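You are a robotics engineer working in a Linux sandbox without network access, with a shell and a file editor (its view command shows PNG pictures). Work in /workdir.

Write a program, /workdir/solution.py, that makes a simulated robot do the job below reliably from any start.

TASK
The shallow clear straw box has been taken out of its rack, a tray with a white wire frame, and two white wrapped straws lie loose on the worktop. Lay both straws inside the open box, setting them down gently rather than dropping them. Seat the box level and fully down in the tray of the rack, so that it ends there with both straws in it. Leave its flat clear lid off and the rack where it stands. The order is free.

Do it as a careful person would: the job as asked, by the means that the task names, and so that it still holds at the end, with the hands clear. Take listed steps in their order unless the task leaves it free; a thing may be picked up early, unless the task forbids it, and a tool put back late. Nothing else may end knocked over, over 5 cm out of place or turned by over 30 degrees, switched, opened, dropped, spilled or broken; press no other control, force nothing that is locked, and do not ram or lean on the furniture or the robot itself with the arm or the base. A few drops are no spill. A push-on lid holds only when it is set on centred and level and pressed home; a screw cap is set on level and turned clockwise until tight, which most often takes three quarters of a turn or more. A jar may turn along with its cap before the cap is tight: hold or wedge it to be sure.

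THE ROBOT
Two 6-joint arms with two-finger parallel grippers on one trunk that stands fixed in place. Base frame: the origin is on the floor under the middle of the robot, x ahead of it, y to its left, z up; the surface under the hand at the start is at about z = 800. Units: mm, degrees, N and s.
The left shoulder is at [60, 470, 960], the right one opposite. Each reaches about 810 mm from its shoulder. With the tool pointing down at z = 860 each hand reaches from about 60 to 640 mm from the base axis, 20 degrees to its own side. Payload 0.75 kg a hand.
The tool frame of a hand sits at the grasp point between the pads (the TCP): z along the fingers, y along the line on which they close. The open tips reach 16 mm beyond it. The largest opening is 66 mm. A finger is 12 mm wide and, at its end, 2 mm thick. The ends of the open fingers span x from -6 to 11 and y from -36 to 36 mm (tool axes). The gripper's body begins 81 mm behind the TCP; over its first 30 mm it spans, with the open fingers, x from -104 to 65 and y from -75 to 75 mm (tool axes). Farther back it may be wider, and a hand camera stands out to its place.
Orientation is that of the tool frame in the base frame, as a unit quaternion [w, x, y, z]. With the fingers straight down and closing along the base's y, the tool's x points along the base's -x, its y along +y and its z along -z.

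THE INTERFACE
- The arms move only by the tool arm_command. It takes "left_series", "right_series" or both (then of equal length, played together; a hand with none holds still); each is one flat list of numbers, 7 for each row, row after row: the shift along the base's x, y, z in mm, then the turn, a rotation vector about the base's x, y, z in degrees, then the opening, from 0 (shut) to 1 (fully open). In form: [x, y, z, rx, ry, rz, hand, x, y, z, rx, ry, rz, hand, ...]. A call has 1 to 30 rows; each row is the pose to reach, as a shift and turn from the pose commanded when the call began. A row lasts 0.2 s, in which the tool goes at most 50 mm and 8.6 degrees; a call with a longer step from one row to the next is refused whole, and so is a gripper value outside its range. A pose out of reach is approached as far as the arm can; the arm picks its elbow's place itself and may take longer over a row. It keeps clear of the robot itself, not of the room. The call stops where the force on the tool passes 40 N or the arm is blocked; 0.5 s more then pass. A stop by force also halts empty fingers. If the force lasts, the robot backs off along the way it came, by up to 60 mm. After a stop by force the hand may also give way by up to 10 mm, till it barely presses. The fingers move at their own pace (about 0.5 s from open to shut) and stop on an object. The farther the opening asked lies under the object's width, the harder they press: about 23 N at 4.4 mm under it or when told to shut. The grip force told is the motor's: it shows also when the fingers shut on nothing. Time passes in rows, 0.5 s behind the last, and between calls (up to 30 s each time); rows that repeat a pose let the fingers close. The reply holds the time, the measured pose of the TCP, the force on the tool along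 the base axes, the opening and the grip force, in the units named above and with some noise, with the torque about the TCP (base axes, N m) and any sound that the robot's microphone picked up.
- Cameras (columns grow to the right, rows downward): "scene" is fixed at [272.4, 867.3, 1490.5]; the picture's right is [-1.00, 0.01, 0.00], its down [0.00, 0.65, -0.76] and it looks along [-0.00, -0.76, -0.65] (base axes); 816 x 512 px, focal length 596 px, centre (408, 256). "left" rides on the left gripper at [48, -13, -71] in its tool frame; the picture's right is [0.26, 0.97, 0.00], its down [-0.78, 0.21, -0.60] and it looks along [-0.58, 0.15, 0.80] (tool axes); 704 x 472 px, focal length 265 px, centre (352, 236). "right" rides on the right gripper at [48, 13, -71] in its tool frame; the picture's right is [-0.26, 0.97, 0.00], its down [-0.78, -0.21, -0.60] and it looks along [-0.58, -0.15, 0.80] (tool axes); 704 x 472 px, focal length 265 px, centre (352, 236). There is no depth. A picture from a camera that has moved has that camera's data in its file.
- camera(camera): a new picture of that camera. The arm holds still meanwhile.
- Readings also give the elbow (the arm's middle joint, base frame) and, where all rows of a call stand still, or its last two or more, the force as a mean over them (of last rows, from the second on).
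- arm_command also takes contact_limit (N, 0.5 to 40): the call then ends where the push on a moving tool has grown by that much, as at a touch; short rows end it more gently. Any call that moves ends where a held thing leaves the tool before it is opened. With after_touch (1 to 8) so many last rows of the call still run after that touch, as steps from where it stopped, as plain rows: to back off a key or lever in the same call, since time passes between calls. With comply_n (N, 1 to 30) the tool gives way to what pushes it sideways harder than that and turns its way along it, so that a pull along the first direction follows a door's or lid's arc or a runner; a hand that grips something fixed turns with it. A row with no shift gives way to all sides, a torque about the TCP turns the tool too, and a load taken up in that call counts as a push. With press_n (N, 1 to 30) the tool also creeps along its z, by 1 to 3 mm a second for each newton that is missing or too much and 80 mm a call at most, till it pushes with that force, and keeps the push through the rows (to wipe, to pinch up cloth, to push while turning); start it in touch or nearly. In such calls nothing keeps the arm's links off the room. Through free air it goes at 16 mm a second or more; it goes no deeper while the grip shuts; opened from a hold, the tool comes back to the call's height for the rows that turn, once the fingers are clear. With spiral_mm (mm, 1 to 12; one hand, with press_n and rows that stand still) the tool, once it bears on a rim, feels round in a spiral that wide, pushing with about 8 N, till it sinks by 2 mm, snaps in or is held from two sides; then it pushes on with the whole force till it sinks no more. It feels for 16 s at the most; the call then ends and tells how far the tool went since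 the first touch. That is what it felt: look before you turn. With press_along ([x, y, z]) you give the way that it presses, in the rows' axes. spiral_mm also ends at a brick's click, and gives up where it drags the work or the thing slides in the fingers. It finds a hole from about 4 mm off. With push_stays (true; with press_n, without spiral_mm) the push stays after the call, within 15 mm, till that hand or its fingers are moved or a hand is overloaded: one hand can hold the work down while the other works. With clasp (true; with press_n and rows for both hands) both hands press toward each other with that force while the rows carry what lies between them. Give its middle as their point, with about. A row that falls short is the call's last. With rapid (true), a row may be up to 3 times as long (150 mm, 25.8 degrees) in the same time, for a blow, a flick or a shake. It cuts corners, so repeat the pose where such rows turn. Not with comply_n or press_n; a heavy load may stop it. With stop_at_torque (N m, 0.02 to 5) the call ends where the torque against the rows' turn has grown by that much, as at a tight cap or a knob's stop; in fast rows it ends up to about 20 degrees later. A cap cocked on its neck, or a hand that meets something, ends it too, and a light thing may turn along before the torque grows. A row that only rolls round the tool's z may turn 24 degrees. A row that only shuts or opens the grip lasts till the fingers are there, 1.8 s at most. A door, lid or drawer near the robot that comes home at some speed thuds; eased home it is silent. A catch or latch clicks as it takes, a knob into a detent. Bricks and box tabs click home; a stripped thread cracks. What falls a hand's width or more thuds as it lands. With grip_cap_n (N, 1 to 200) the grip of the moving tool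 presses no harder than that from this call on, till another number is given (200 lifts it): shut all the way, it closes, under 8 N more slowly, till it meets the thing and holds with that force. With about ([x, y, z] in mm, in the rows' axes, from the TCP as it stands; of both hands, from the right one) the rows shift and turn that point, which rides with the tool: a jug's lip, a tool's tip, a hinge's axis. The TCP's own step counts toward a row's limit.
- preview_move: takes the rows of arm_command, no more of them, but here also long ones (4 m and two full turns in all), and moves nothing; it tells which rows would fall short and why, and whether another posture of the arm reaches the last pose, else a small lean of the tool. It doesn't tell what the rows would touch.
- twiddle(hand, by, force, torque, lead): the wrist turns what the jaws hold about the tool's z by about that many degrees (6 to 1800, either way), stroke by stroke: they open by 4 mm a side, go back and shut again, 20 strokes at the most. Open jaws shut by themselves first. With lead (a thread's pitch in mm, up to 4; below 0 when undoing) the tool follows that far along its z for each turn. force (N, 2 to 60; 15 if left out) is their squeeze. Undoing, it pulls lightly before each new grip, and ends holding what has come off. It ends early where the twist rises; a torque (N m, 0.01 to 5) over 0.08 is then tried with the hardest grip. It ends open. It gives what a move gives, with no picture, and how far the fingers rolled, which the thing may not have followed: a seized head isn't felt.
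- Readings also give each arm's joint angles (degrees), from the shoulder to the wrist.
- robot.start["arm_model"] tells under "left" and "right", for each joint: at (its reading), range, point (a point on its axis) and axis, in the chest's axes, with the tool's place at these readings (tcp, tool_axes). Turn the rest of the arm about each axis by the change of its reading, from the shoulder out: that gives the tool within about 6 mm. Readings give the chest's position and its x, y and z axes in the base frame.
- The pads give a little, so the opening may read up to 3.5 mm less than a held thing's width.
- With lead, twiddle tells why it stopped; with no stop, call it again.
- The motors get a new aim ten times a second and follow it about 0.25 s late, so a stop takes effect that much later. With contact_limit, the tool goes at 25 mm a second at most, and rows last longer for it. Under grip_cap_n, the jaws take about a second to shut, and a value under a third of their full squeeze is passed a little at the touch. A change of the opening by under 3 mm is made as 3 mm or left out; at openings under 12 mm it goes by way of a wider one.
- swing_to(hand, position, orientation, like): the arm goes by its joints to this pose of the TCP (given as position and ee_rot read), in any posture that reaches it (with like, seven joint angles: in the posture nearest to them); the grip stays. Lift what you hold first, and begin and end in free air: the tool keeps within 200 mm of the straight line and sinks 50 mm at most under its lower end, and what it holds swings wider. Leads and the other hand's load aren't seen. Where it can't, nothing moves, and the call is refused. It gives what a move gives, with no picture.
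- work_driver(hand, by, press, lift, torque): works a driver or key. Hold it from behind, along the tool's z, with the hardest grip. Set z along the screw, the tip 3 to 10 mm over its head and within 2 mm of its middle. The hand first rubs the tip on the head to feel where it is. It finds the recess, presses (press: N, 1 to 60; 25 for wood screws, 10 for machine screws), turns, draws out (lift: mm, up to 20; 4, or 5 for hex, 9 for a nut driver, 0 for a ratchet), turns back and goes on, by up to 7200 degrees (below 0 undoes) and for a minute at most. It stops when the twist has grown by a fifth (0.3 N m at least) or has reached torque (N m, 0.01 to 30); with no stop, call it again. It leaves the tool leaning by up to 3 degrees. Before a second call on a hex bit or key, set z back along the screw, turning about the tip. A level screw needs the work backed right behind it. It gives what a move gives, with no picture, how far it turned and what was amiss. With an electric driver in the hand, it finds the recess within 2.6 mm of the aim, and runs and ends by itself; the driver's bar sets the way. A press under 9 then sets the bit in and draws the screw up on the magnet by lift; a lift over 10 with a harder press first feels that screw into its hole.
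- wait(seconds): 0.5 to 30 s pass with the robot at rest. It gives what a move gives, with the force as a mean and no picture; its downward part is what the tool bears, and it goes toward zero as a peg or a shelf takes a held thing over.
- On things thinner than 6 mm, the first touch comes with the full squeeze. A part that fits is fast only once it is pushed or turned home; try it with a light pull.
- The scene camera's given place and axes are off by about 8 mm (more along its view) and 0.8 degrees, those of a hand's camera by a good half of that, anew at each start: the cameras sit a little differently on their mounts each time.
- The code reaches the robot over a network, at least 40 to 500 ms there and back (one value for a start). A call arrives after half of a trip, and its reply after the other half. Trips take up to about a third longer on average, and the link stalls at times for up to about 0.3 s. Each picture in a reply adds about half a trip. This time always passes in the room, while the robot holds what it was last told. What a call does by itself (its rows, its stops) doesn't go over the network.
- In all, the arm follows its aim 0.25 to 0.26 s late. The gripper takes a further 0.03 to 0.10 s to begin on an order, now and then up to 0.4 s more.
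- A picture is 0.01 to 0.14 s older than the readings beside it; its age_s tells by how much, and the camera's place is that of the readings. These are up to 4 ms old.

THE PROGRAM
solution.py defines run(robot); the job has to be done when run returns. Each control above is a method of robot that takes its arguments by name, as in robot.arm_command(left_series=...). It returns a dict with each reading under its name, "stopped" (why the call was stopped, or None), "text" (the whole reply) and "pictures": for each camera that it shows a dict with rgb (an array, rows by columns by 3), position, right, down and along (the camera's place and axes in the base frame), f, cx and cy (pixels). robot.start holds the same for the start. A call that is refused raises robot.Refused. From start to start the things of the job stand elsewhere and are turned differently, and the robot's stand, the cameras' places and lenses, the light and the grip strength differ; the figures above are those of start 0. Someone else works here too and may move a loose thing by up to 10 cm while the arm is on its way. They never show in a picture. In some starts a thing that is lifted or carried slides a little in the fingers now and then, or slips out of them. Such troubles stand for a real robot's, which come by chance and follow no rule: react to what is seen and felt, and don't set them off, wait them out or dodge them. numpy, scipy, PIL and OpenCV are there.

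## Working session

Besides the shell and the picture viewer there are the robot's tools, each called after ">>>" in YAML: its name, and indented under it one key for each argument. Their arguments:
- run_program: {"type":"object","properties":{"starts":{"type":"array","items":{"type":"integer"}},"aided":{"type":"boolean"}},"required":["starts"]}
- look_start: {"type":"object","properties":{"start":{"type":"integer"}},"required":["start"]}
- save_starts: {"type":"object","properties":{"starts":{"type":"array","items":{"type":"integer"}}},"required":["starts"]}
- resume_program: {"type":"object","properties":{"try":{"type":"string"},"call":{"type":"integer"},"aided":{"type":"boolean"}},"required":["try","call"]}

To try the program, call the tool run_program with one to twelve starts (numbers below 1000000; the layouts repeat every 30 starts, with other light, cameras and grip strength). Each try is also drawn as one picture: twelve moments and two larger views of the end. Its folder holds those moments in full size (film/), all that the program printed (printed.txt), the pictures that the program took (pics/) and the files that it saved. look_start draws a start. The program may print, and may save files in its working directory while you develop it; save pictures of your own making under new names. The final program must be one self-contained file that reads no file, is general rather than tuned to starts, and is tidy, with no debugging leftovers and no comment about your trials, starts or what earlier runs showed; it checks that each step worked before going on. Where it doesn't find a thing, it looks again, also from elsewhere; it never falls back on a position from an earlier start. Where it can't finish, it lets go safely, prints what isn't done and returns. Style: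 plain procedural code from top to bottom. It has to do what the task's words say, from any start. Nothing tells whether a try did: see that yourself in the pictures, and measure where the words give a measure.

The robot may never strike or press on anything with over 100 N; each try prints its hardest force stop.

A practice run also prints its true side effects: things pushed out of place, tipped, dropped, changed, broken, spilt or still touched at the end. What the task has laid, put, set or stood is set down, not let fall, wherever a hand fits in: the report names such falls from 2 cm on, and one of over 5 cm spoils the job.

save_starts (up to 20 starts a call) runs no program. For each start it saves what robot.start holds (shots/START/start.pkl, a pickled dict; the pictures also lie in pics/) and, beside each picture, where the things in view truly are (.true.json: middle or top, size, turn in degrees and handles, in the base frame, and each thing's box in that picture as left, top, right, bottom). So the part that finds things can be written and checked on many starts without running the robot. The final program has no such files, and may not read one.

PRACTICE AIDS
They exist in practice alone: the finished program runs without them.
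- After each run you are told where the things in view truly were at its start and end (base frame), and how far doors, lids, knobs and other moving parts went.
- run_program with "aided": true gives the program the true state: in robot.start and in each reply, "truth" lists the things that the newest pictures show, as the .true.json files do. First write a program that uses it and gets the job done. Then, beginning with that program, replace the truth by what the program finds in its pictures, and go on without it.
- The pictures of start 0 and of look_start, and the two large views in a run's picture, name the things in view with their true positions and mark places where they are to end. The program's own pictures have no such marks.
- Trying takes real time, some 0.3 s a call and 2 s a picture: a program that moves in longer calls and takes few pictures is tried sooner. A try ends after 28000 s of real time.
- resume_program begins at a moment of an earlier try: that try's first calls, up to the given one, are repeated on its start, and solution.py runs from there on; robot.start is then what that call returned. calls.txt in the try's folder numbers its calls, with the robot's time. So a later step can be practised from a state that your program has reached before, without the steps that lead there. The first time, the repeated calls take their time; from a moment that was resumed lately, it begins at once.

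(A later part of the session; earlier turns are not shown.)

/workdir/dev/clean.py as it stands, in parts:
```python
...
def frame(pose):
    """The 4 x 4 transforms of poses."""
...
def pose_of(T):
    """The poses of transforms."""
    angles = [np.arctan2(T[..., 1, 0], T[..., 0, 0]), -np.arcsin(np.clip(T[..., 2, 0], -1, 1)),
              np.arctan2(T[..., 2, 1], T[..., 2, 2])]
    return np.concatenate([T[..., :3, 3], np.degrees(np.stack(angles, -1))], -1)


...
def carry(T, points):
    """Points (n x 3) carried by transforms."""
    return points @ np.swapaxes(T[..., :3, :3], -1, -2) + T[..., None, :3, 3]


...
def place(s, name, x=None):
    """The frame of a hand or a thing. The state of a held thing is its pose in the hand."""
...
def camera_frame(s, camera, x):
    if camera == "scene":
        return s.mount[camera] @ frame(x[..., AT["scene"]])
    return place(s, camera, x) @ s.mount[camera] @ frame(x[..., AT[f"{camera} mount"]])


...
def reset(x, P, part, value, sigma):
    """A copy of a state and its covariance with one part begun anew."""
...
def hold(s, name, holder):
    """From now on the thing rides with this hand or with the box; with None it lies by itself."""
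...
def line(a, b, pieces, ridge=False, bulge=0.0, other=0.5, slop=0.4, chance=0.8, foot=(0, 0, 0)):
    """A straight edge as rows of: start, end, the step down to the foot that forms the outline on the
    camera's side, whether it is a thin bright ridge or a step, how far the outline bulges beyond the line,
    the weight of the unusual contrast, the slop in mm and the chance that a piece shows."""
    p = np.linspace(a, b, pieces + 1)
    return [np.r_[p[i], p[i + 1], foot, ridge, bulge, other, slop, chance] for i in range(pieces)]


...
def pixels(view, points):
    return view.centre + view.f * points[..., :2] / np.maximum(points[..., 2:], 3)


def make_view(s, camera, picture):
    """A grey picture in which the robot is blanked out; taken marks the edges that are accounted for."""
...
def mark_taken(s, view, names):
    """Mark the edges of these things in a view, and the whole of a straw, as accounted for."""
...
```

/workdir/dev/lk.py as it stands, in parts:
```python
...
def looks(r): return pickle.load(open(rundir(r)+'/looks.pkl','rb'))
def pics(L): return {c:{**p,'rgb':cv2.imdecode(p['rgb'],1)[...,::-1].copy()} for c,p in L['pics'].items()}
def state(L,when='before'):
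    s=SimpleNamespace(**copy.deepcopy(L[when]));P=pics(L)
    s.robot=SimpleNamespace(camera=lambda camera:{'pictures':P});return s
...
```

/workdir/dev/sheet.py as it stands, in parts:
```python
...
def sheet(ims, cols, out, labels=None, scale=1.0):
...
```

View /workdir/dev/v.png

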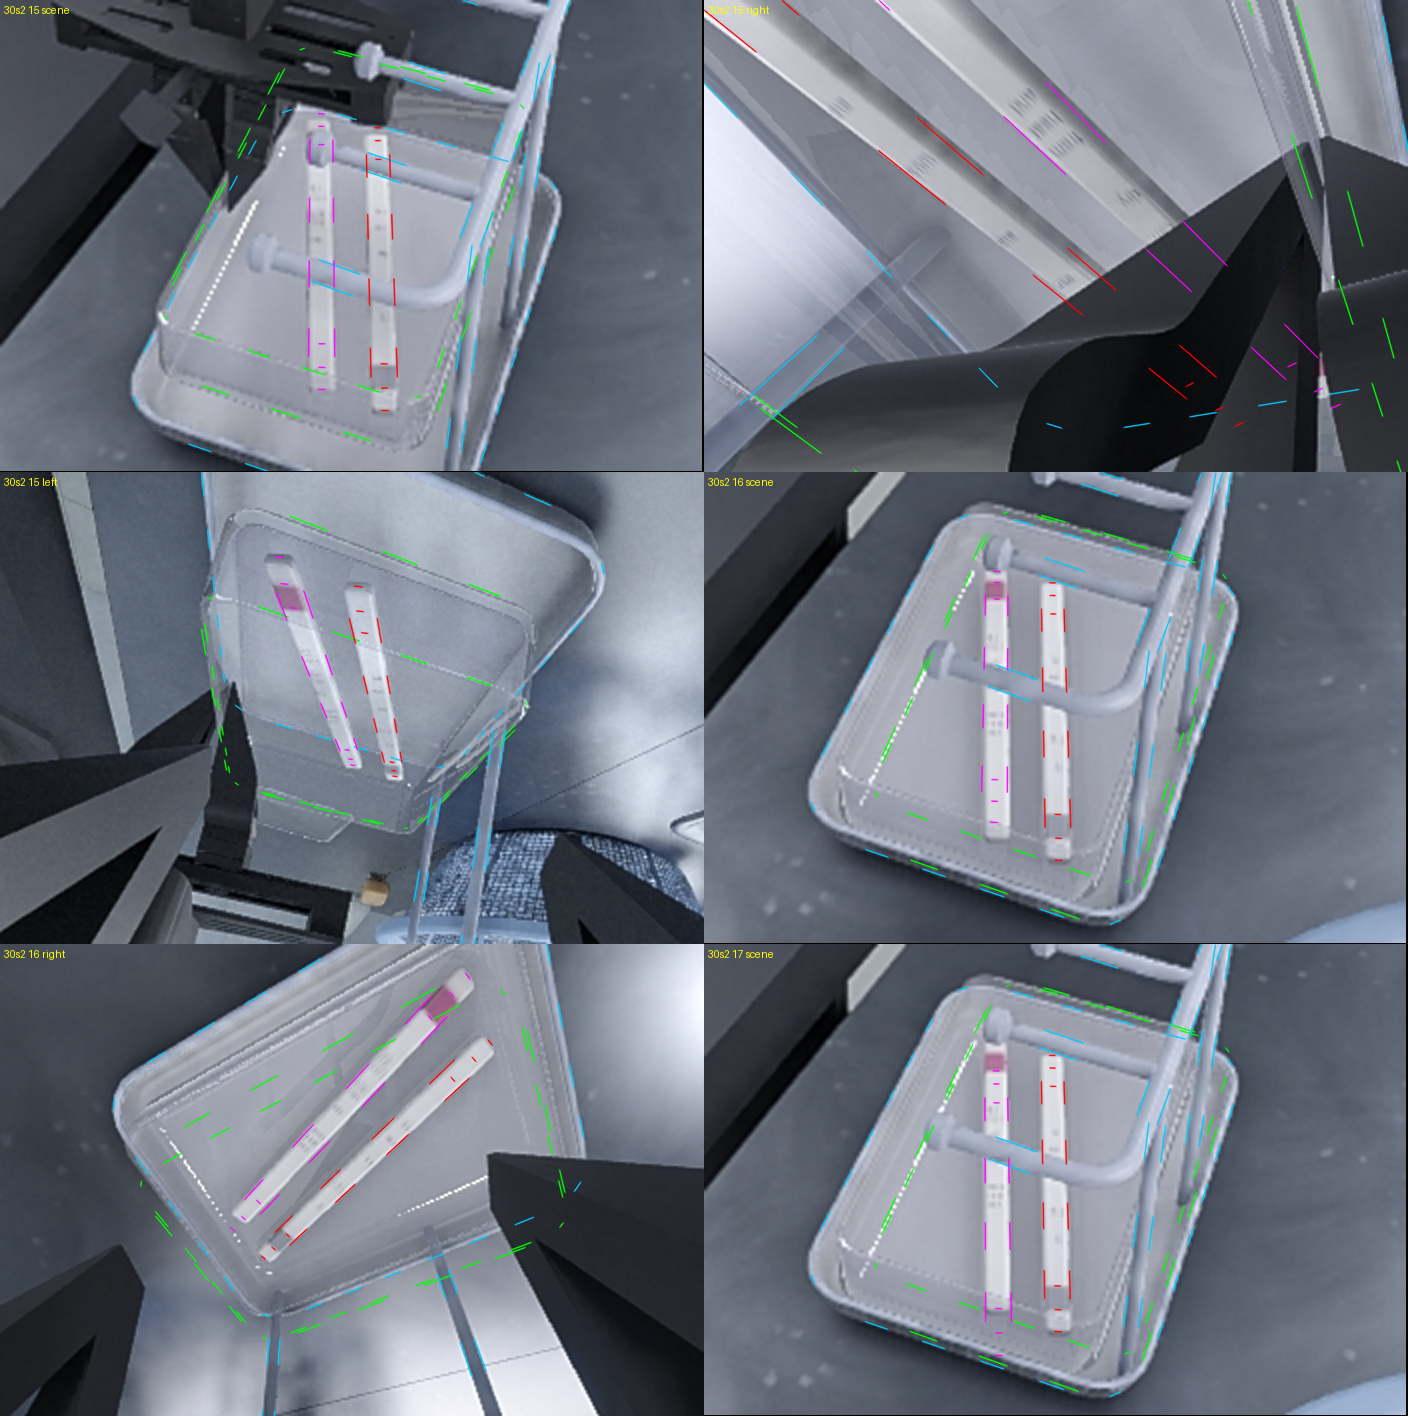

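```bash
cd /workdir && cat > dev/bx1.py <<'EOF'
import sys; sys.path.insert(0,'/workdir/dev')
from lk import *
def truebox(L):
    for t in L['truth'] or []:
        if t['name']=='clear straw box': return t
for r in sys.argv[1:]:
    LL=looks(r);n=0
    for i,L in enumerate(LL):
        t=truebox(L)
        if not t or abs(t['centre'][2]-824)>1.5 or 'box' in L['before']['held']: continue
        n+=1
        if n>3: break
        s=state(L,'after');P=pics(L)
        rk=[u for u in L['truth'] if u['name']=='cup rack' and 'top' in u][0]
        off=place(s,'rack')[:2,3]-rk['top'][:2]
        for st in STRAWS: hold(s,st,None)
        x,Pc=reset(s.x,s.P,'box',[*(t['centre'][:2]+off),804.3,t['yaw'],0,0],[1.5,1.5,.5,1,.4,.4])
        out=[]
        for c in L['cameras']:
            v=make_view(s,c,P[c])
            for marks in (s.known-{'box'},set(STRAWS)):
                mark_taken(s,v,marks);f=fit(s,v,'box',x,Pc)
                out.append('%s %d/%.1f'%(c[0],f.score,f.share))
        print(r,i,out)
EOF
export OMP_NUM_THREADS=1 OPENBLAS_NUM_THREADS=1; python dev/bx1.py 30s0 30s2 30s3 30s19 30s22; grep -v -E "route|jaws|move" runs/030_start22/trace.txt | cut -c1-170 | grep -E "LOOK|box  |CHOOSE|!|touch|fingers" | tail -n +30 | head -70
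```

```text
30s0 19 ['s 40/0.6', 's 52/0.8', 'r 11/0.9', 'r 42/0.8']
30s0 20 ['s 54/0.6', 's 61/0.8', 'l 44/0.6', 'l 29/0.6', 'r 26/0.6', 'r 42/0.8']
30s0 21 ['s 53/0.6', 's 61/0.8', 'l 38/0.5', 'l 33/0.6', 'r 27/0.6', 'r 43/0.8']
30s2 16 ['s 22/0.7', 's 59/1.0', 'r 47/0.6', 'r 59/0.8']
30s2 17 ['s 24/0.6', 's 55/1.0', 'l 3/0.0', 'l 4/0.1', 'r 11/0.5', 'r 64/0.8']
30s2 18 ['s 25/0.6', 's 55/1.0', 'l 3/0.0', 'l 3/0.1', 'r 14/0.5', 'r 63/0.8']
30s3 23 ['s 27/0.7', 's 20/1.0', 'r 20/0.8', 'r 68/0.9']
30s3 24 ['s 30/0.7', 's 27/1.0', 'l 60/0.5', 'l 43/0.6', 'r 49/0.7', 'r 46/0.9']
30s19 18 ['s 64/0.7', 's 79/0.9', 'r 22/0.9', 'r 56/0.9']
30s19 19 ['s 66/0.7', 's 81/0.9', 'l 0/0.0', 'l 0/0.0', 'r 26/0.8', 'r 17/0.8']
30s22 32 ['s 14/0.4', 's 38/0.8', 'r 40/0.8', 'r 58/0.9']
30s22 33 ['s 34/0.7', 's 43/1.0', 'l 0/0.0', 'l 0/0.0', 'r 0/0.2', 'r 26/0.6']
30s22 34 ['s 5/0.2', 's 16/0.3', 'l 36/0.4', 'l 44/0.6']
#78 LOOK 10 ['scene', 'left'] hunt ['second straw'] 1.1s
     box    s-- [448.7  42.7 799.1  77.9  -0.4  -0.1]  t56/0.4 | t56/0.4 ERR [ 1.6  3.6 -0.9 -0.1  0. ]
#79 fingers l 30 -> 29.7 0.1 [467.4 193.9 863.9  39.7 -15.2  -0.1]
#87 touch l [467.2 194.  817.5  39.7 -15.3   0.1] True z [7.4 7.4 7.1 6.2 5.3 5.1] Fz [-1.3  2.2  4.7  5.   5.6 -1. ] err [ 0.4 -0.4  5.1 -0.  -0.1 -0.6]
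#88 fingers l 18.1 -> 17.6 0.0 [467.9 193.6 822.6  39.7 -15.5  -0.5]
#90 fingers l 18.1 -> 18.2 0.1 [468.  193.7 822.6  39.5 -15.4  -0.5]
#98 LOOK 11 ['scene', 'left', 'right'] hunt ['box'] 2.5s
     box    slr [448.7  42.4 799.1  78.2  -0.4  -0.1]  t64/0.5 52 52 | t187/0.8 171 171 54 50 172 169 170 24 ERR [ 1.7  3.3 -0.9  0.2  0. ]
#108 touch l [459.2  30.9 824.9   8.5 -15.   -0.1] True z [ 4.9  4.4  4.5  0.7  0.6  0.4  0.3 -0.4] Fz [ 1.2  2.2  3.5  2.1  4.8  4.6  6.  -0.9] err [ 0.5  0.2 -0.4 -0.1 
#109 fingers l 19.1 -> 19.0 0.0 [459.8  31.1 824.6   8.4 -14.9  -0.3]
#112 fingers l 66.0 -> 65.9 0.1 [415.6  73.6 960.3  24.1   5.3  -0.3]
#114 LOOK 12 ['scene', 'left'] hunt ['second straw'] 1.4s
     box    sl- [448.6  42.4 799.1  78.1  -0.4  -0. ]  t55/0.4 | t129/0.7 ERR [ 1.6  3.3 -0.9  0.1  0. ]
#119 LOOK 13 ['scene', 'left', 'right'] hunt ['rack', 'box', 'first straw', 'second straw'] 9.2s
     box    slr [448.4  42.5 799.1  78.   -0.4  -0.1]  t130/1.0 115 115 115 | t247/1.0 234 234 234 9 232 34 42 ERR [ 1.4  3.4 -0.9  0.   0. ]
CHOOSE box ('12.8', 'right', array([-58.7,  54.5,  34. ,  90. ,  15. ,   0. ]), array([ 314.3, -148.5,  805. ,   88.6,    0.5,   -0.2])) 2.3s
CHOOSE box ('6.2', 'left', array([ 58.7,  -3. ,  35. , -90. ,  -0. ,   0. ]), array([294. ,  68.7, 800. ,  32. ,   0. ,   0. ])) 1.0s
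#122 LOOK 14 ['scene', 'left'] hunt ['box'] 1.9s
     box    sl- [448.7  42.7 799.   78.   -0.4  -0. ]  t87/0.7 72 72 25 | t176/0.8 160 160 15 160 160 71 ERR [ 1.6  3.6 -1.   0.   0. ]
#125 LOOK 15 ['scene', 'left'] hunt ['box'] 1.5s
     box    --- [448.5  42.8 799.   78.   -0.4  -0. ]  t4/0.1 | t29/0.3 17 16 14 ERR [ 1.5  3.7 -1.   0.   0. ]
#129 LOOK 16 ['scene', 'left', 'right'] hunt ['rack', 'box', 'first straw', 'second straw'] 9.4s
     box    slr [448.4  42.6 799.   78.   -0.5  -0. ]  t128/1.0 114 114 114 | t242/1.0 224 224 224 224 226 26 43 ERR [ 1.4  3.5 -1.   0.   0. ]
CHOOSE box ('9.7', 'left', array([58.7, 55.6, 32.7, 90. , 30. , -0. ]), array([ 314.2, -148.4,  805.1,   88.7,    0.5,   -0.1])) 2.1s
CHOOSE box ('6.1', 'left', array([ 58.7,  -3. ,  35. , -90. ,  -0. ,   0. ]), array([319.7,  85.3, 800. ,  63.9,   0. ,   0. ])) 0.9s
#132 LOOK 17 ['scene', 'left'] hunt ['box'] 1.8s
     box    sl- [448.6  42.8 799.   78.   -0.5  -0. ]  t81/0.7 66 66 20 | t165/0.8 149 149 1 150 150 149 ERR [ 1.6  3.6 -1.   0.   0. ]
#135 LOOK 18 ['scene', 'left'] hunt ['box'] 1.5s
     box    --- [448.5  42.8 799.   78.   -0.5   0. ]  t5/0.1 20 | t25/0.3 13 16 15 ERR [ 1.5  3.7 -1.  -0.   0. ]
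#139 LOOK 19 ['scene', 'left', 'right'] hunt ['rack', 'box', 'first straw', 'second straw'] 9.5s
     box    slr [448.4  42.8 798.9  78.   -0.4  -0. ]  t129/1.0 114 114 114 | t242/1.0 224 225 224 30 1 -8 226 32 49 ERR [ 1.4  3.6 -1.1  0.   0. ]
CHOOSE box ('16.1', 'right', array([-58.7,  48.7,  35.6, -90. , -15. ,  -0. ]), array([ 313.9, -148.2,  805.2,   88.6,    0.5,    0. ])) 3.0s
CHOOSE box ('6.8', 'left', array([ 58.7,  -3. ,  35. , -90. ,  -0. ,   0. ]), array([308.4,  79.3, 800. ,  14.9,   0. ,   0. ])) 1.0s
#142 LOOK 20 ['scene', 'left'] hunt ['box'] 1.9s
     box    sl- [448.5  42.9 798.9  78.   -0.4   0. ]  t67/0.5 31 29 16 | t154/0.8 31 15 13 139 139 64 ERR [ 1.5  3.7 -1.1 -0.   0. ]
#145 LOOK 21 ['scene', 'left'] hunt ['box'] 1.5s
     box    --- [448.3  42.9 798.9  78.   -0.4   0. ]  t3/0.0 25 12 | t28/0.3 15 -4 23 -5 9 ERR [ 1.3  3.8 -1.1  0.   0. ]
#149 LOOK 22 ['scene', 'left', 'right'] hunt ['rack', 'box', 'first straw', 'second straw'] 9.4s
     box    slr [448.2  42.9 798.9  78.1  -0.4   0.1]  t128/1.0 114 114 114 | t242/1.0 222 222 222 25 35 223 36 7 ERR [ 1.2  3.7 -1.1  0.1  0. ]
CHOOSE box ('13.4', 'right', array([-58.7,  54.5,  34. ,  90. ,  15. ,   0. ]), array([ 313.8, -148.1,  805.2,   88.6,    0.4,    0.1])) 3.8s
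CHOOSE box ('6.3', 'left', array([ 58.7,  -3. ,  35. , -90. ,  -0. ,   0. ]), array([293.2,  54.3, 800. ,  55.3,   0. ,   0. ])) 0.9s
#152 LOOK 23 ['scene', 'left'] hunt ['box'] 1.8s
     box    sl- [448.3  43.  798.8  78.   -0.4   0.1]  t50/0.4 13 | t134/0.7 -10 0 120 120 70 ERR [ 1.3  3.9 -1.2 -0.   0. ]
#155 LOOK 24 ['scene', 'left'] hunt ['box'] 1.5s
     box    -l- [448.2  43.  798.9  77.8  -0.4   0.1]  t4/0.1 26 | t30/0.3 15 19 18 18 ERR [ 1.2  3.9 -1.1 -0.2  0. ]
#156 fingers l 28 -> 28.0 0.1 [464.8  99.5 873.2 -11.9   0.1   0.3]
#161 fingers l 0 -> 2.2 25.3 [463.8  99.6 833.7 -12.4   0.1   0.4]
#167 LOOK 25 ['scene', 'left', 'right'] hunt ['rack'] 3.6s
     box    --r [288.2  53.6 835.6  56.3   0.3   0.1] left t5/0.1 | t79/0.7 ERR [-1.7  1.6  1.6  1.3  0. ]
#182 touch l [330.2  99.6 833.  -35.1   0.2   0. ] True z [8.2 7.8 7.1 5.3 3.4 3.1 2.1 1.7 1.6 1.6] Fz [ 0.3  4.2  4.3  4.1  2.4  2.7  4.2  5.7  7.7 -3.1] err [-0.3  0.7 
#183 fingers l 16 -> 16.2 0.0 [330.  100.3 834.9 -35.    0.3   0.2]
#186 fingers l 66.0 -> 65.9 0.1 [ 288.9  124.4 1003.9  -35.3    0.2   -0. ]
#188 LOOK 26 ['scene', 'left'] hunt ['box'] 3.1s
     box    sl- [292.7  56.8 799.3  55.1  -0.4   0.6]  t73/0.7 69 68 68 | t184/0.8 169 168 167 169 169 169 ERR [-0.2  3.5 -0.7  0.1  0. ]
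#193 LOOK 27 ['scene', 'left', 'right'] hunt ['rack', 'box', 'first straw', 'second straw'] 9.4s
     box    slr [292.3  56.5 799.   55.2  -0.3   0.3]  t118/1.0 104 104 103 | t167/1.0 151 151 151 ERR [-0.6  3.4 -1.   0.2  0. ]
CHOOSE box ('8.1', 'right', array([-58.7,  28. ,  35. ,  90. ,  -0. ,   0. ]), array([ 312.7, -148.3,  805.3,   88.5,    0.4,    0.2])) 5.3s
#197 LOOK 28 ['scene', 'right'] hunt ['box'] 2.3s
     box    s-r [292.3  56.2 798.7  55.3  -0.3   0.4]  t116/1.0 102 101 101 | t238/1.0 222 221 221 222 222 222 ERR [-0.6  3.  -1.3  0.3  0. ]
#200 LOOK 29 ['scene', 'right'] hunt ['box'] 2.1s
     box    s-r [292.3  56.5 798.7  55.3  -0.3   0.4]  t103/0.8 88 88 88 | t146/0.8 130 130 130 127 120 0 ERR [-0.7  3.3 -1.3  0.3  0. ]
#201 fingers r 28 -> 28.0 0.0 [236.4  24.9 873.1 145.1  -0.6  -0.7]
#204 fingers r 0 -> 2.2 24.9 [236.7  23.4 832.8 145.3  -0.3  -0.4]
#212 LOOK 30 ['scene', 'right', 'left'] hunt ['rack'] 3.4s
     box    sl- [ 313.  -145.9  837.7   87.3    0.1    5.8] right t36/0.6 | t58/0.7 ERR [ 4.   5.   1.6 -0.7  4. ]
#216 LOOK 31 ['scene', 'right', 'left'] hunt [] 1.1s
     box    sl- [ 310.6 -145.4  843.6   88.7   -0.4   -0.5] right t30/0.4 | t54/0.7 ERR [ 1.4  7.4  4.6 -0.3  2. ]
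#228 touch r [ 284.5 -209.4  837.7  180.     4.8    1.6] True z [7.2 6.3 4.9 3.7 3.4 3.3 2.2 2.1 2.2] Fz [ 6.4  5.7  6.5  5.6  7.3  7.4  9.3 13.6 -0.6] err [ 0.4  0.4  2.
#229 fingers r 16 -> 16.2 0.0 [ 284.9 -208.8  840.   180.1    4.9    1. ]
#232 fingers r 66.0 -> 65.8 0.0 [ 306.1 -223.3 1006.2  117.9   -6.4   -0.2]
```

```bash
cd /workdir && grep -v -E "route|jaws|move|rack  |box    " runs/030_start7/trace.txt | cut -c1-185 | sed -n 8,75p
```

```text
     first  sl- [311.3 294.7 800.2  13.3  -0.   -0. ]  t51/1.0 39 39 39 | t100/1.0 86 86 86 86 86 86 ERR [-5.7 -4.3  0.2  0.3  0. ]
     second sl- [428.  141.  800.   89.7  -0.1  -0.5]  t25/1.0 | t61/1.0 ERR [-6.1 -5.  -0.  -0.3  0. ]
#13 LOOK 2 ['scene', 'left'] hunt ['first straw'] 1.5s
     first  sl- [311.3 294.9 800.2  13.2  -0.1   0. ]  t28/0.6 8 | t63/0.6 19 49 48 48 ERR [-5.7 -4.1  0.2  0.2  0. ]
     second sl- [428.3 141.  800.   89.8  -0.2  -0.5]  t27/1.0 | t62/1.0 ERR [-5.8 -5.  -0.  -0.2  0. ]
#14 fingers l 30 -> 30.0 0.1 [312.1 291.9 861.7 -76.5  -0.4   0.2]
#27 touch l [312.  292.  815.9 -76.8   0.    0.1] True z [ 8.9  7.9  6.3  5.3  4.5  2.7  1.8  1.3 -0.  -0.2 -0.1] Fz [ 6.   7.8  7.5  6.7  6.6  7.3  6.8  7.4  7.  15.1 -0.8] err [ 0.   
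#28 fingers l 18.1 -> 18.2 0.1 [311.6 292.5 815.9 -77.1  -0.   -0.2]
#29 pinch 10.90 -> 11.0 2.5 [312.  293.4 815.7 -77.1   0.2   0. ]
   register right [-2.5 -1.5 -2.2 -0.2  0.2  0.5] 
#35 LOOK 3 ['scene', 'left', 'right'] hunt ['box'] 2.6s
     first  s-- [392.5  50.7 849.5  69.5  -0.1   1.3] left t10/0.4 | t18/0.4 ERR [-4.4 -3.4 -0.5 -0.5  0. ]
     second sl- [429.5 142.1 800.   89.8  -0.1  -0.7]  t28/1.0 | t51/1.0 ERR [-4.5 -3.9  0.  -0.2  0. ]
#44 touch l [397.   49.7 817.2 -20.1  -0.   -0.2] True z [9.  7.6 5.4 5.2 4.7 4.4 4.3] Fz [ 4.8  5.1  4.8  4.5  5.5  4.9 -2.4] err [-1.2  1.   4.3 -0.3  0.5  0.1]
#45 fingers l 19.0 -> 19.0 0.1 [396.4  50.8 821.5 -20.4   0.2  -0. ]
#48 fingers l 66.0 -> 65.7 0.1 [388.3 101.1 949.8 -20.5   0.3   0.1]
#50 LOOK 4 ['scene', 'left'] hunt ['first straw'] 1.8s
     first  sl- [393.9  51.4 806.2  69.4  -0.    2.1]  t28/1.0 23 23 23 | t73/1.0 54 54 54 63 63 62 ERR [-4.9 -3.6  2.2 -0.6  0. ]
     second sl- [429.3 142.  799.9  89.6  -0.1  -0.6]  t28/1.0 | t76/1.0 ERR [-4.7 -4.  -0.1 -0.4  0. ]
#55 LOOK 5 ['scene', 'left', 'right'] hunt ['rack', 'box', 'first straw', 'second straw'] 9.8s
     first  slr [393.4  51.7 805.5  69.5  -0.    1.4] box t35/1.0 23 20 20 | t98/1.0 86 82 69 81 76 73 89 58 73 ERR [-5.5 -3.3  1.5 -0.5  0. ]
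     second sl- [429.4 141.8 799.9  89.7  -0.1  -0.5]  t28/1.0 14 14 13 | t75/1.0 61 48 48 62 61 60 5 11 12 ERR [-4.6 -4.2 -0.1 -0.3  0. ]
CHOOSE second straw ('1.6', 'left', array([ 0. ,  3. , 15.7, 90. , -0. ,  0. ]), array([394.8,  21.9, 803.6,  69.7,   0.3,   0.3])) 1.1s
#58 LOOK 6 ['scene', 'left'] hunt ['second straw'] 1.8s
     first  sl- [394.1  51.6 805.5  69.4  -0.1   1.3] box t18/0.5 | t55/0.9 ERR [-4.9 -3.5  1.5 -0.6  0. ]
     second sl- [429.2 142.  799.9  89.5  -0.1  -0.5]  t28/1.0 15 15 14 | t76/1.0 62 61 61 61 61 49 ERR [-4.8 -4.  -0.1 -0.5  0. ]
#61 LOOK 7 ['scene', 'left'] hunt ['second straw'] 1.5s
     first  sl- [393.9  51.5 805.7  69.3  -0.2   1.5] box t18/0.5 | t39/0.6 ERR [-5.  -3.5  1.7 -0.7  0. ]
     second sl- [429.2 142.  799.9  89.6  -0.1  -0.5]  t10/0.5 | t36/0.6 23 23 15 ERR [-4.8 -4.  -0.1 -0.4  0. ]
#62 fingers l 30 -> 29.6 0.1 [ 427.   141.   858.8 -180.4    0.6   -0.2]
#75 touch l [ 426.1  142.   815.5 -180.4    0.5   -0.1] True z [ 9.2  5.3  4.2  4.   3.2  1.7  1.5  0.4 -0.7 -0.9 -0.7] Fz [4.5 2.6 3.9 3.7 5.1 5.1 4.9 5.9 5.3 9.1 0.5] err [-0.5  0.3 -
#76 fingers l 18.1 -> 17.5 0.3 [ 425.4  142.3  814.9 -180.5    0.4   -0.2]
#78 fingers l 18.0 -> 18.2 0.1 [ 425.4  142.3  814.9 -180.5    0.4   -0.2]
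#79 pinch 10.80 -> 11.0 2.1 [ 425.4  142.3  815.  -180.5    0.4   -0.2]
   register right [ 0.1  0.1 -3.2  0.3  0.3 -0.7] 
#85 LOOK 8 ['scene', 'left', 'right'] hunt ['box'] 3.0s
     first  slr [393.9  51.3 805.4  69.5  -0.2   1.6] box t37/1.0 | t68/1.0 ERR [-5.  -3.8  1.4 -0.5  0. ]
     second -l- [396.1  20.  851.7  68.4   0.8   0.9] left t7/0.4 | t23/0.4 ERR [-3.9 -5.  -0.3 -1.6  1. ]
#99 touch l [ 391.1   24.5  817.8 -199.2   -0.1   -0.1] True z [11.6  9.3  8.6  6.6  3.5  2.5  1.4  1.2  1.1  1.1  1.3] Fz [ 4.9  3.6  4.6  4.7  4.9  2.7  2.6  5.2  6.9  8.3 -2.6] err [
#100 fingers l 19.0 -> 19.0 0.1 [ 390.1   25.3  819.  -199.1   -0.4    0. ]
#103 fingers l 66.0 -> 65.4 0.0 [ 401.6   20.6  955.7 -205.3    6.5    0.1]
#105 LOOK 9 ['scene', 'left'] hunt ['second straw'] 1.9s
     first  sl- [393.9  51.  805.5  69.6  -0.3   1.9] box t34/1.0 | t73/1.0 ERR [-5.  -4.   1.5 -0.4  0. ]
     second sl- [393.6  23.8 804.1  71.1  -0.   -0.1]  t39/1.0 35 35 35 | t92/1.0 79 79 79 80 80 79 ERR [-5.4 -4.2  0.1  0.1  0. ]
#110 LOOK 10 ['scene', 'left', 'right'] hunt ['rack', 'box', 'first straw', 'second straw'] 9.6s
     first  slr [393.   51.2 805.5  69.3  -0.3   1.7] box t32/1.0 21 21 21 | t86/1.0 56 57 75 75 67 14 27 ERR [-5.9 -3.8  1.5 -0.7  0. ]
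     second slr [392.8  23.5 804.3  71.3  -0.1   0.2] box t28/1.0 19 17 17 | t86/1.0 73 62 69 73 71 69 0 ERR [-6.2 -4.5  0.3  0.3  0. ]
CHOOSE box ('3.8', 'left', array([ 58.7, -24.6,  35.7, -90. , -30. ,  -0. ]), array([ 355.2, -115. ,  804.2,   90.5,   -0.2,    0.6])) 0.8s
#113 LOOK 11 ['scene', 'left'] hunt ['box'] 2.1s
     first  sl- [393.3  50.9 805.5  69.4  -0.3   1.7] box t33/1.0 | t76/1.0 ERR [-5.6 -4.2  1.5 -0.6  0. ]
     second sl- [392.9  23.5 804.3  71.1  -0.2   0.4] box t30/1.0 | t70/1.0 ERR [-6.1 -4.5  0.3  0.1  0. ]
#116 LOOK 12 ['scene', 'left'] hunt ['box'] 2.0s
     first  sl- [393.2  50.9 805.6  69.3  -0.3   1.8] box t20/0.8 11 8 8 | t34/0.8 ERR [-5.7 -4.2  1.6 -0.7  0. ]
     second sl- [392.5  23.4 804.2  71.1  -0.2   0.5] box t13/0.5 | t22/0.5 ERR [-6.4 -4.6  0.2  0.1  0. ]
#117 fingers l 28 -> 27.4 0.1 [418.1  94.4 875.2   0.3 -29.1  -0.6]
#120 fingers l 0 -> 2.3 28.5 [419.9  93.7 835.2   0.  -29.5  -0.4]
#122 fingers l 16 -> 16.0 0.1 [419.2  93.5 867.6   0.5 -29.1  -0.5]
#125 fingers l 66.0 -> 65.7 0.0 [ 232.9  397.9 1097.4  -54.2  -15.3   -1.6]
#128 LOOK 13 ['scene', 'left', 'right'] hunt ['rack', 'box', 'first straw', 'second straw'] 10.8s
     first  slr [396.9  48.5 804.   74.1  -0.1   0.2] box t-4/0.9 15 15 14 | t48/0.9 45 45 61 64 56 11 57 24 -1 ERR [-6.1 -4.5  0.   0.1  0. ]
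     second slr [419.2  18.2 803.8  75.1  -0.1   0.7] box t0/0.9 19 16 15 | t36/0.9 60 64 25 63 49 38 55 4 16 ERR [15.2 -8.8 -0.2  0.1  0. ]
CHOOSE box ('3.8', 'left', array([ 58.7, -24.6,  35.7, -90. , -30. ,  -0. ]), array([ 355.1, -115.2,  804.2,   90.5,   -0.2,    0.6])) 0.8s
#131 LOOK 14 ['scene', 'left'] hunt ['box'] 3.1s
     first  sl- [396.8  49.5 805.2  74.   -6.    0.6] box t1/0.9 16 13 8 | t66/1.0 ERR [-6.2 -3.8  1.1  0.   0. ]
     second sl- [419.3  19.2 802.1  75.8  -6.    0.8] box t6/1.0 17 17 14 | t31/0.9 ERR [15.3 -8.2 -1.9  0.8  0. ]
#134 LOOK 15 ['scene', 'left'] hunt ['box'] 2.5s
     first  sl- [396.9  48.9 804.3  74.2  -5.6   0.2] box t27/0.9 | t43/0.9 ERR [-6.2 -4.3  0.3  0.2  0. ]
     second --- [419.6  19.4 801.8  76.1  -5.5   0.6] box t12/0.5 | t10/0.5 ERR [15.6 -7.9 -2.2  1.1  0. ]
```

```bash
cd /workdir && grep -v -E "route|jaws|rack  " runs/030_start7/trace.txt | cut -c1-175 | awk '/LOOK 12 /{f=1} /LOOK 19 /{f=0} f' | grep -v -E "^#[0-9]+ move r" | head -64; cat runs/030_start7/printed.txt | head -5; python dev/lk.py -fbox 30s7:13s,14,16s
```

```text
#116 LOOK 12 ['scene', 'left'] hunt ['box'] 2.0s
     box    sl- [394.6  35.5 799.6  89.8   0.2   0.5]  t63/0.8 39 25 15 | t74/0.8 52 50 9 5 -2 0 ERR [-5.2 -4.4 -0.4 -0.2  0. ]
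     first  sl- [393.2  50.9 805.6  69.3  -0.3   1.8] box t20/0.8 11 8 8 | t34/0.8 ERR [-5.7 -4.2  1.6 -0.7  0. ]
     second sl- [392.5  23.4 804.2  71.1  -0.2   0.5] box t13/0.5 | t22/0.5 ERR [-6.4 -4.6  0.2  0.1  0. ]
#117 fingers l 28 -> 27.4 0.1 [418.1  94.4 875.2   0.3 -29.1  -0.6]
#118 move l [419.8  94.3 857.6  -0.1 -29.5  -0.3] err [ 0.1 -0.  -0.3  0.2  0.2  0. ] F [-3.1, 3.8, -1.2] op 27.4 0.1 t 219.2
#119 move l [419.8  94.3 834.8  -0.1 -29.5  -0.3] err [-0.8 -0.5 -0.4 -0.4  0.3  0.3] F [-4.8, 7.1, -2.8] op 27.4 0.1 t 221.4
#120 fingers l 0 -> 2.3 28.5 [419.9  93.7 835.2   0.  -29.5  -0.4]
   ! move Setback('the left arm was stopped: stopped in row 8 (left hand): the held thing left the tool; the commanded pose is now the measured one')
#122 fingers l 16 -> 16.0 0.1 [419.2  93.5 867.6   0.5 -29.1  -0.5]
#123 move l [419.2  93.5 880.    0.5 -29.1  -0.5] err [ 3.2 -3.8 12.4  0.7 -1.  -1.5] F [0.5, -1.0, -1.3] op 16.0 0.0 t 228.9
#124 move l [ 230.  400. 1090.  -55.  -15.    0.] err [ 2.9 -2.2  7.1  0.8 -0.2 -1.7] F [3.7, 1.0, -4.3] op 16.0 0.0 t 234.3
#125 fingers l 66.0 -> 65.7 0.0 [ 232.9  397.9 1097.4  -54.2  -15.3   -1.6]
#128 LOOK 13 ['scene', 'left', 'right'] hunt ['rack', 'box', 'first straw', 'second straw'] 10.8s
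     box    slr [397.1  34.4 801.4  91.9  -0.3   2.8]  76 60 51 | t75/1.0 57 66 58 91 71 70 24 1 11 ERR [-5.9 -3.6  1.4 -1.1  0. ]
     first  slr [396.9  48.5 804.   74.1  -0.1   0.2] box t-4/0.9 15 15 14 | t48/0.9 45 45 61 64 56 11 57 24 -1 ERR [-6.1 -4.5  0.   0.1  0. ]
     second slr [419.2  18.2 803.8  75.1  -0.1   0.7] box t0/0.9 19 16 15 | t36/0.9 60 64 25 63 49 38 55 4 16 ERR [15.2 -8.8 -0.2  0.1  0. ]
CHOOSE box ('3.8', 'left', array([ 58.7, -24.6,  35.7, -90. , -30. ,  -0. ]), array([ 355.1, -115.2,  804.2,   90.5,   -0.2,    0.6])) 0.8s
#129 move l [ 353.1   67.6 1004.6   16.3    2.6    0. ] err [ 2.7 -2.4 11.   0.8 -1.5 -0.9] F [-8.1, 12.1, -7.8] op 65.7 0.0 t 252.5
#131 LOOK 14 ['scene', 'left'] hunt ['box'] 3.1s
     box    sl- [397.4  36.3 801.   92.2  -6.    1.2]  t59/0.9 76 56 54 | t87/1.0 73 54 101 113 113 119 ERR [-6.1 -3.8  0.9 -0.8  0. ]
     first  sl- [396.8  49.5 805.2  74.   -6.    0.6] box t1/0.9 16 13 8 | t66/1.0 ERR [-6.2 -3.8  1.1  0.   0. ]
     second sl- [419.3  19.2 802.1  75.8  -6.    0.8] box t6/1.0 17 17 14 | t31/0.9 ERR [15.3 -8.2 -1.9  0.8  0. ]
#132 move l [420.6  91.9 880.2  -1.1 -28.7   6.8] err [ 3.6 -1.  10.4  0.1 -0.9 -1.3] F [0.5, 0.0, -1.3] op 65.7 0.1 t 258.9
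#134 LOOK 15 ['scene', 'left'] hunt ['box'] 2.5s
     box    sl- [398.1  35.9 800.5  92.3  -5.4   1.2]  t58/0.8 48 47 39 | t74/0.8 51 37 40 23 23 -5 ERR [-5.4 -4.   0.4 -0.7  0. ]
     first  sl- [396.9  48.9 804.3  74.2  -5.6   0.2] box t27/0.9 | t43/0.9 ERR [-6.2 -4.3  0.3  0.2  0. ]
     second --- [419.6  19.4 801.8  76.1  -5.5   0.6] box t12/0.5 | t10/0.5 ERR [15.6 -7.9 -2.2  1.1  0. ]
#135 fingers l 28 -> 27.7 0.1 [425.3  90.2 891.   -0.6 -29.7   5.4]
#136 move l [421.2  92.  863.9  -0.7 -28.7   6.2] err [ 2.5 -1.3  7.2  0.1 -0.9 -0.6] F [6.4, -7.3, -0.9] op 27.7 0.2 t 265.0
#137 move l [421.2  92.  863.9  -0.7 -28.7   6.2] err [-0.7 -0.4  2.3  0.2  0.1 -0.5] F [-2.6, 4.0, -3.4] op 27.7 0.1 t 266.8
#138 move l [421.2  92.  863.9  -0.7 -28.7   6.2] err [ 0.2 -0.1  0.2 -0.3 -0.2 -0.1] F [-0.7, 0.7, -3.3] op 27.7 0.1 t 268.6
#139 move l [421.2  92.  841.1  -0.7 -28.7   6.2] err [-1.1  1.8 -0.4  0.2 -0.2  0.1] F [-2.6, 6.0, -3.2] op 27.7 0.1 t 270.7
#140 move l [421.2  92.  841.1  -0.7 -28.7   6.2] err [-1.2 -0.  -1.2 -0.1  0.2  0.1] F [-3.6, 4.6, -6.5] op 27.7 0.0 t 272.5
#141 fingers l 0 -> 2.7 29.6 [421.3  90.2 842.4  -0.3 -28.8   5.8]
   ! move Setback('the left arm was stopped: stopped in row 6 (left hand): the held thing left the tool; the commanded pose is now the measured one')
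#143 fingers l 16 -> 16.0 0.2 [422.3  88.4 880.1   0.  -29.1   4.9]
#144 move l [ 230.  400. 1090.  -55.  -15.    0.] err [ 1.3 -1.8  8.5  0.4 -0.6 -1.7] F [-7.4, -1.4, -10.3] op 16.0 0.0 t 283.4
#145 fingers l 66.0 -> 65.7 0.0 [ 231.6  398.6 1098.8  -54.6  -15.6   -1.6]
#148 LOOK 16 ['scene', 'left', 'right'] hunt ['rack', 'box', 'first straw', 'second straw'] 10.4s
     box    s-- [445.5  39.  815.4  94.6   1.8  -4.2]  72 50 44 | t70/0.9 65 52 44 77 64 -7 6 16 -13 ERR [36.   3.5 15.4  0.6  0. ]
     first  s-r [556.2 -65.5 852.5  -0.1   0.3   0.5] box t-2/0.9 11 11 10 | t2/0.9 17 11 6 12 28 26 ERR [149.2 -90.5  48.5 -76.1   0. ]
     second slr [401.8  21.  803.3  76.4  -0.1   0.1] box t12/1.0 18 15 15 | t10/1.0 63 63 57 34 44 41 ERR [-5.2 -4.  -0.7  0.4  0. ]
CHOOSE first straw None 0.1s
#151 LOOK 17 ['scene', 'left', 'right'] hunt ['rack', 'box', 'first straw', 'second straw'] 10.3s
     box    s-- [445.4  39.  815.4  94.6   1.8  -4.1]  t92/0.9 72 71 63 | t72/0.9 52 52 54 67 -13 73 0 37 -6 ERR [35.9  3.5 15.3  0.6  0. ]
     first  s-r [556.3 -65.4 852.3  -0.6   1.1   0.7]  t15/1.0 12 9 | t42/1.0 17 -7 -9 38 ERR [149.4 -90.4  48.3 -76.6   0. ]
     second slr [401.5  20.7 803.5  76.1  -0.2  -0. ]  t23/0.9 14 11 11 | t77/1.0 65 65 45 43 65 65 ERR [-5.5 -4.3 -0.5  0.1  0. ]
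CHOOSE first straw None 0.1s
#154 LOOK 18 ['scene', 'left', 'right'] hunt ['rack', 'box', 'first straw', 'second straw'] 9.7s
     box    s-- [445.1  38.9 815.1  94.6   1.8  -4.1]  t93/0.9 72 51 49 | t68/0.9 68 63 40 -12 -8 62 27 32 6 ERR [35.6  3.4 15.   0.6  0. ]
     first  s-r [556.3 -65.2 852.3  -0.3   1.9   0.6]  t11/1.0 14 8 | t35/1.0 20 -19 16 14 ERR [149.4 -90.2  48.3 -76.3   0. ]
     second slr [401.4  20.7 803.5  76.1  -0.2   0.1]  t25/0.9 15 14 11 | t79/1.0 67 60 54 29 39 65 ERR [-5.6 -4.4 -0.5  0.1  0. ]
CHOOSE first straw None 0.1s
Setback: the left arm was stopped: stopped in row 8 (left hand): the held thing left the tool; the commanded pose is now the measured one
Setback: the left arm was stopped: stopped in row 6 (left hand): the held thing left the tool; the commanded pose is now the measured one
Setback: there is no way to take the first straw where it belongs
Setback: there is no way to take the first straw where it belongs
Setback: there is no way to take the first straw where it belongs
```

View /workdir/dev/v.png

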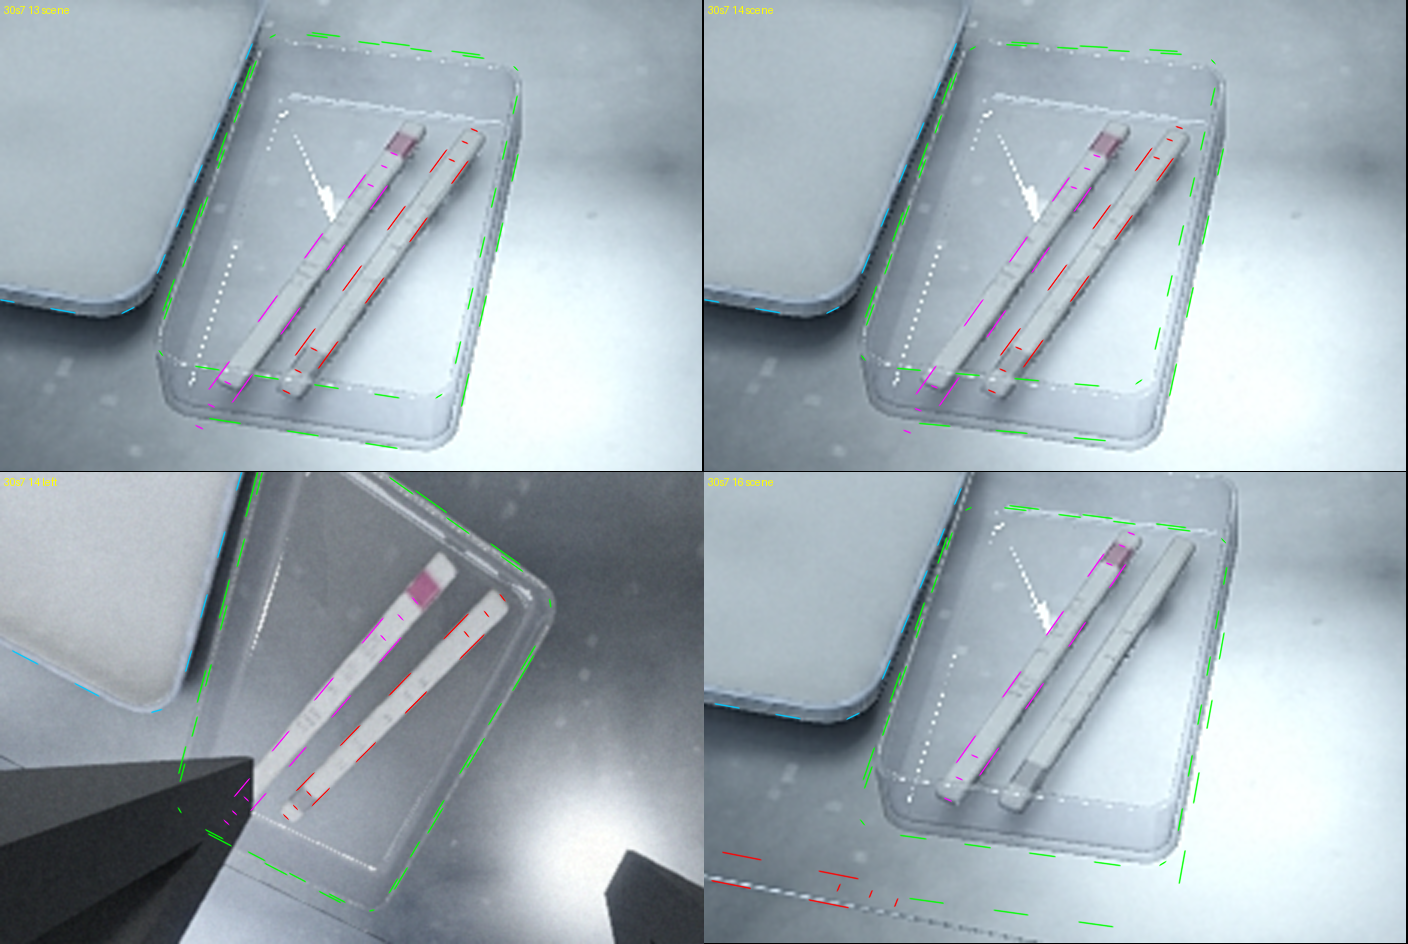

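```bash
cd /workdir && cat > dev/bx2.py <<'EOF'
import sys; sys.path.insert(0,'/workdir/dev')
from lk import *
from scipy.ndimage import gaussian_filter1d as gf
def true(L,name):
    for t in L['truth'] or []:
        if t['name']==name and ('top' in t or name!='cup rack'): return t
U=np.arange(-16,6.01,.5);Z=np.arange(-2,44.01,.5)
acc={}
for r in ['30s0','30s2','30s3','30s7','30s19','30s22','24s0','24s2','24s3','24s7','24s19','24s22','25s0','25s3']:
  try: LL=looks(r)
  except Exception: continue
  cnt={}
  for i,L in enumerate(LL):
    t=true(L,'clear straw box')
    if not t or 'box' in L['after']['held'] or 'box' not in L['after']['known'] or t.get('tilt',0)>.5: continue
    s=state(L,'after');p=pose_of(place(s,'box'));seat=t['centre'][2]>822
    if abs(p[4])>.8 or abs(p[5])>.8 or abs(p[2]+20-t['centre'][2])>1.5 or norm(p[:2]-t['centre'][:2])>8: continue
    P=pics(L)
    for c in L['cameras']:
        if c not in L['seen'].get('box',()): continue
        key=(seat,c=='scene');cnt[key]=cnt.get(key,0)+1
        if cnt[key]>(2 if c=='scene' else 8): continue
        v=make_view(s,c,P[c]);T=inv(camera_frame(s,c,s.x))@place(s,'box');eye=inv(T)[:3,3]
        g=v.grey;gs=cv2.GaussianBlur(g,(0,0),.9)
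        for k in range(4):
            R=frame([0,0,0,90*k,0,0]);u,w=((87.7,58.6) if k%2 else (58.6,87.7));e=inv(R)[:3,:3]@eye
            near=e[0]>u
            for a,b in zip(np.linspace(-w+14,w-14,4)[:-1],np.linspace(-w+14,w-14,4)[1:]):
                ys=np.linspace(a,b,14)
                pts=np.stack(np.broadcast_arrays(u+U[None,:,None],ys,Z[:,None,None]),-1)
                C=carry(T@R,pts.reshape(-1,3))
                if C[:,2].min()<20: continue
                uv=pixels(v,C).reshape(len(Z),len(U),14,2);d=uv[...,-1,:]-uv[...,0,:];n=d[...,::-1]*[1,-1]/norm(d,axis=-1,keepdims=True)
                def S(o): return cv2.remap(gs,(uv+o*n[:,:,None]).astype(np.float32).reshape(-1,14,2),None,cv2.INTER_LINEAR,borderValue=np.nan).mean(1).reshape(len(Z),len(U))
                m,l,rr=S(0),S(-2),S(2);noise=v.grain/3+.5
                for nm,val in (('ridge',np.minimum(m-l,m-rr)),('valley',np.minimum(l-m,rr-m)),('rise',S(1)-S(-1)),('fall',S(-1)-S(1))):
                    acc.setdefault((seat,near,nm),[]).append(np.log1p(np.maximum(val,0)/noise))
ims=[];lab=[]
for seat in (False,True):
  for near in (False,True):
    for nm in ('ridge','valley','rise','fall'):
        A=np.array(acc[(seat,near,nm)]);M=np.nanmean(A,0)[::-1]
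        im=cv2.applyColorMap(np.clip(M/(1.2 if nm in('ridge','valley') else 2)*255,0,255).astype(np.uint8),cv2.COLORMAP_TURBO)[...,::-1]
        im=np.ascontiguousarray(cv2.resize(im,None,fx=4,fy=4,interpolation=cv2.INTER_NEAREST))
        cv2.line(im,(130,0),(130,400),(255,255,255),1)
        for z in (0,10,20,30,40): cv2.line(im,(0,int((44-z)*8+2)),(12,int((44-z)*8+2)),(255,255,255),1)
        ims.append(im);lab.append('%s %s %s'%('tray' if seat else 'top','near' if near else 'far',nm))
        j=np.unravel_index(np.nanargmax(M[-30:]),M[-30:].shape);print(lab[-1],len(A),'low peak u %.1f z %.1f val %.2f'%(U[j[1]],Z[:30][::-1][j[0]],M[-30:].max()),'top %.2f'%M[:20].max())
sheet(ims,8,'/workdir/dev/v.png',lab,1)
EOF
export OMP_NUM_THREADS=1 OPENBLAS_NUM_THREADS=1; time python dev/bx2.py
```

```text
top far ridge 926 low peak u -4.5 z 4.5 val 0.83 top 1.12
top far valley 926 low peak u -1.5 z 12.5 val 0.19 top 0.37
top far rise 926 low peak u -3.0 z 8.5 val 2.02 top 2.37
top far fall 926 low peak u -5.5 z 0.5 val 1.45 top 1.47
top near ridge 489 low peak u -4.5 z -1.0 val 0.29 top 0.98
top near valley 489 low peak u -5.0 z 2.0 val 0.45 top 0.33
top near rise 489 low peak u -4.0 z 6.0 val 1.70 top 1.76
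top near fall 489 low peak u 1.5 z 5.5 val 0.98 top 1.46
tray far ridge 75 low peak u -4.0 z 1.5 val 0.58 top 0.60
tray far valley 75 low peak u -6.5 z -2.0 val 0.25 top 0.43
tray far rise 75 low peak u -5.0 z 10.5 val 1.20 top 2.31
tray far fall 75 low peak u -5.0 z 0.5 val 0.94 top 0.79
tray near ridge 45 low peak u 0.0 z 7.5 val 0.76 top 0.77
tray near valley 45 low peak u 1.5 z 5.5 val 0.65 top 0.50
tray near rise 45 low peak u 6.0 z 2.5 val 1.74 top 1.85
tray near fall 45 low peak u -1.0 z 7.5 val 1.35 top 1.10
real	0m19.784s
user	0m19.305s
sys	0m0.436s
```

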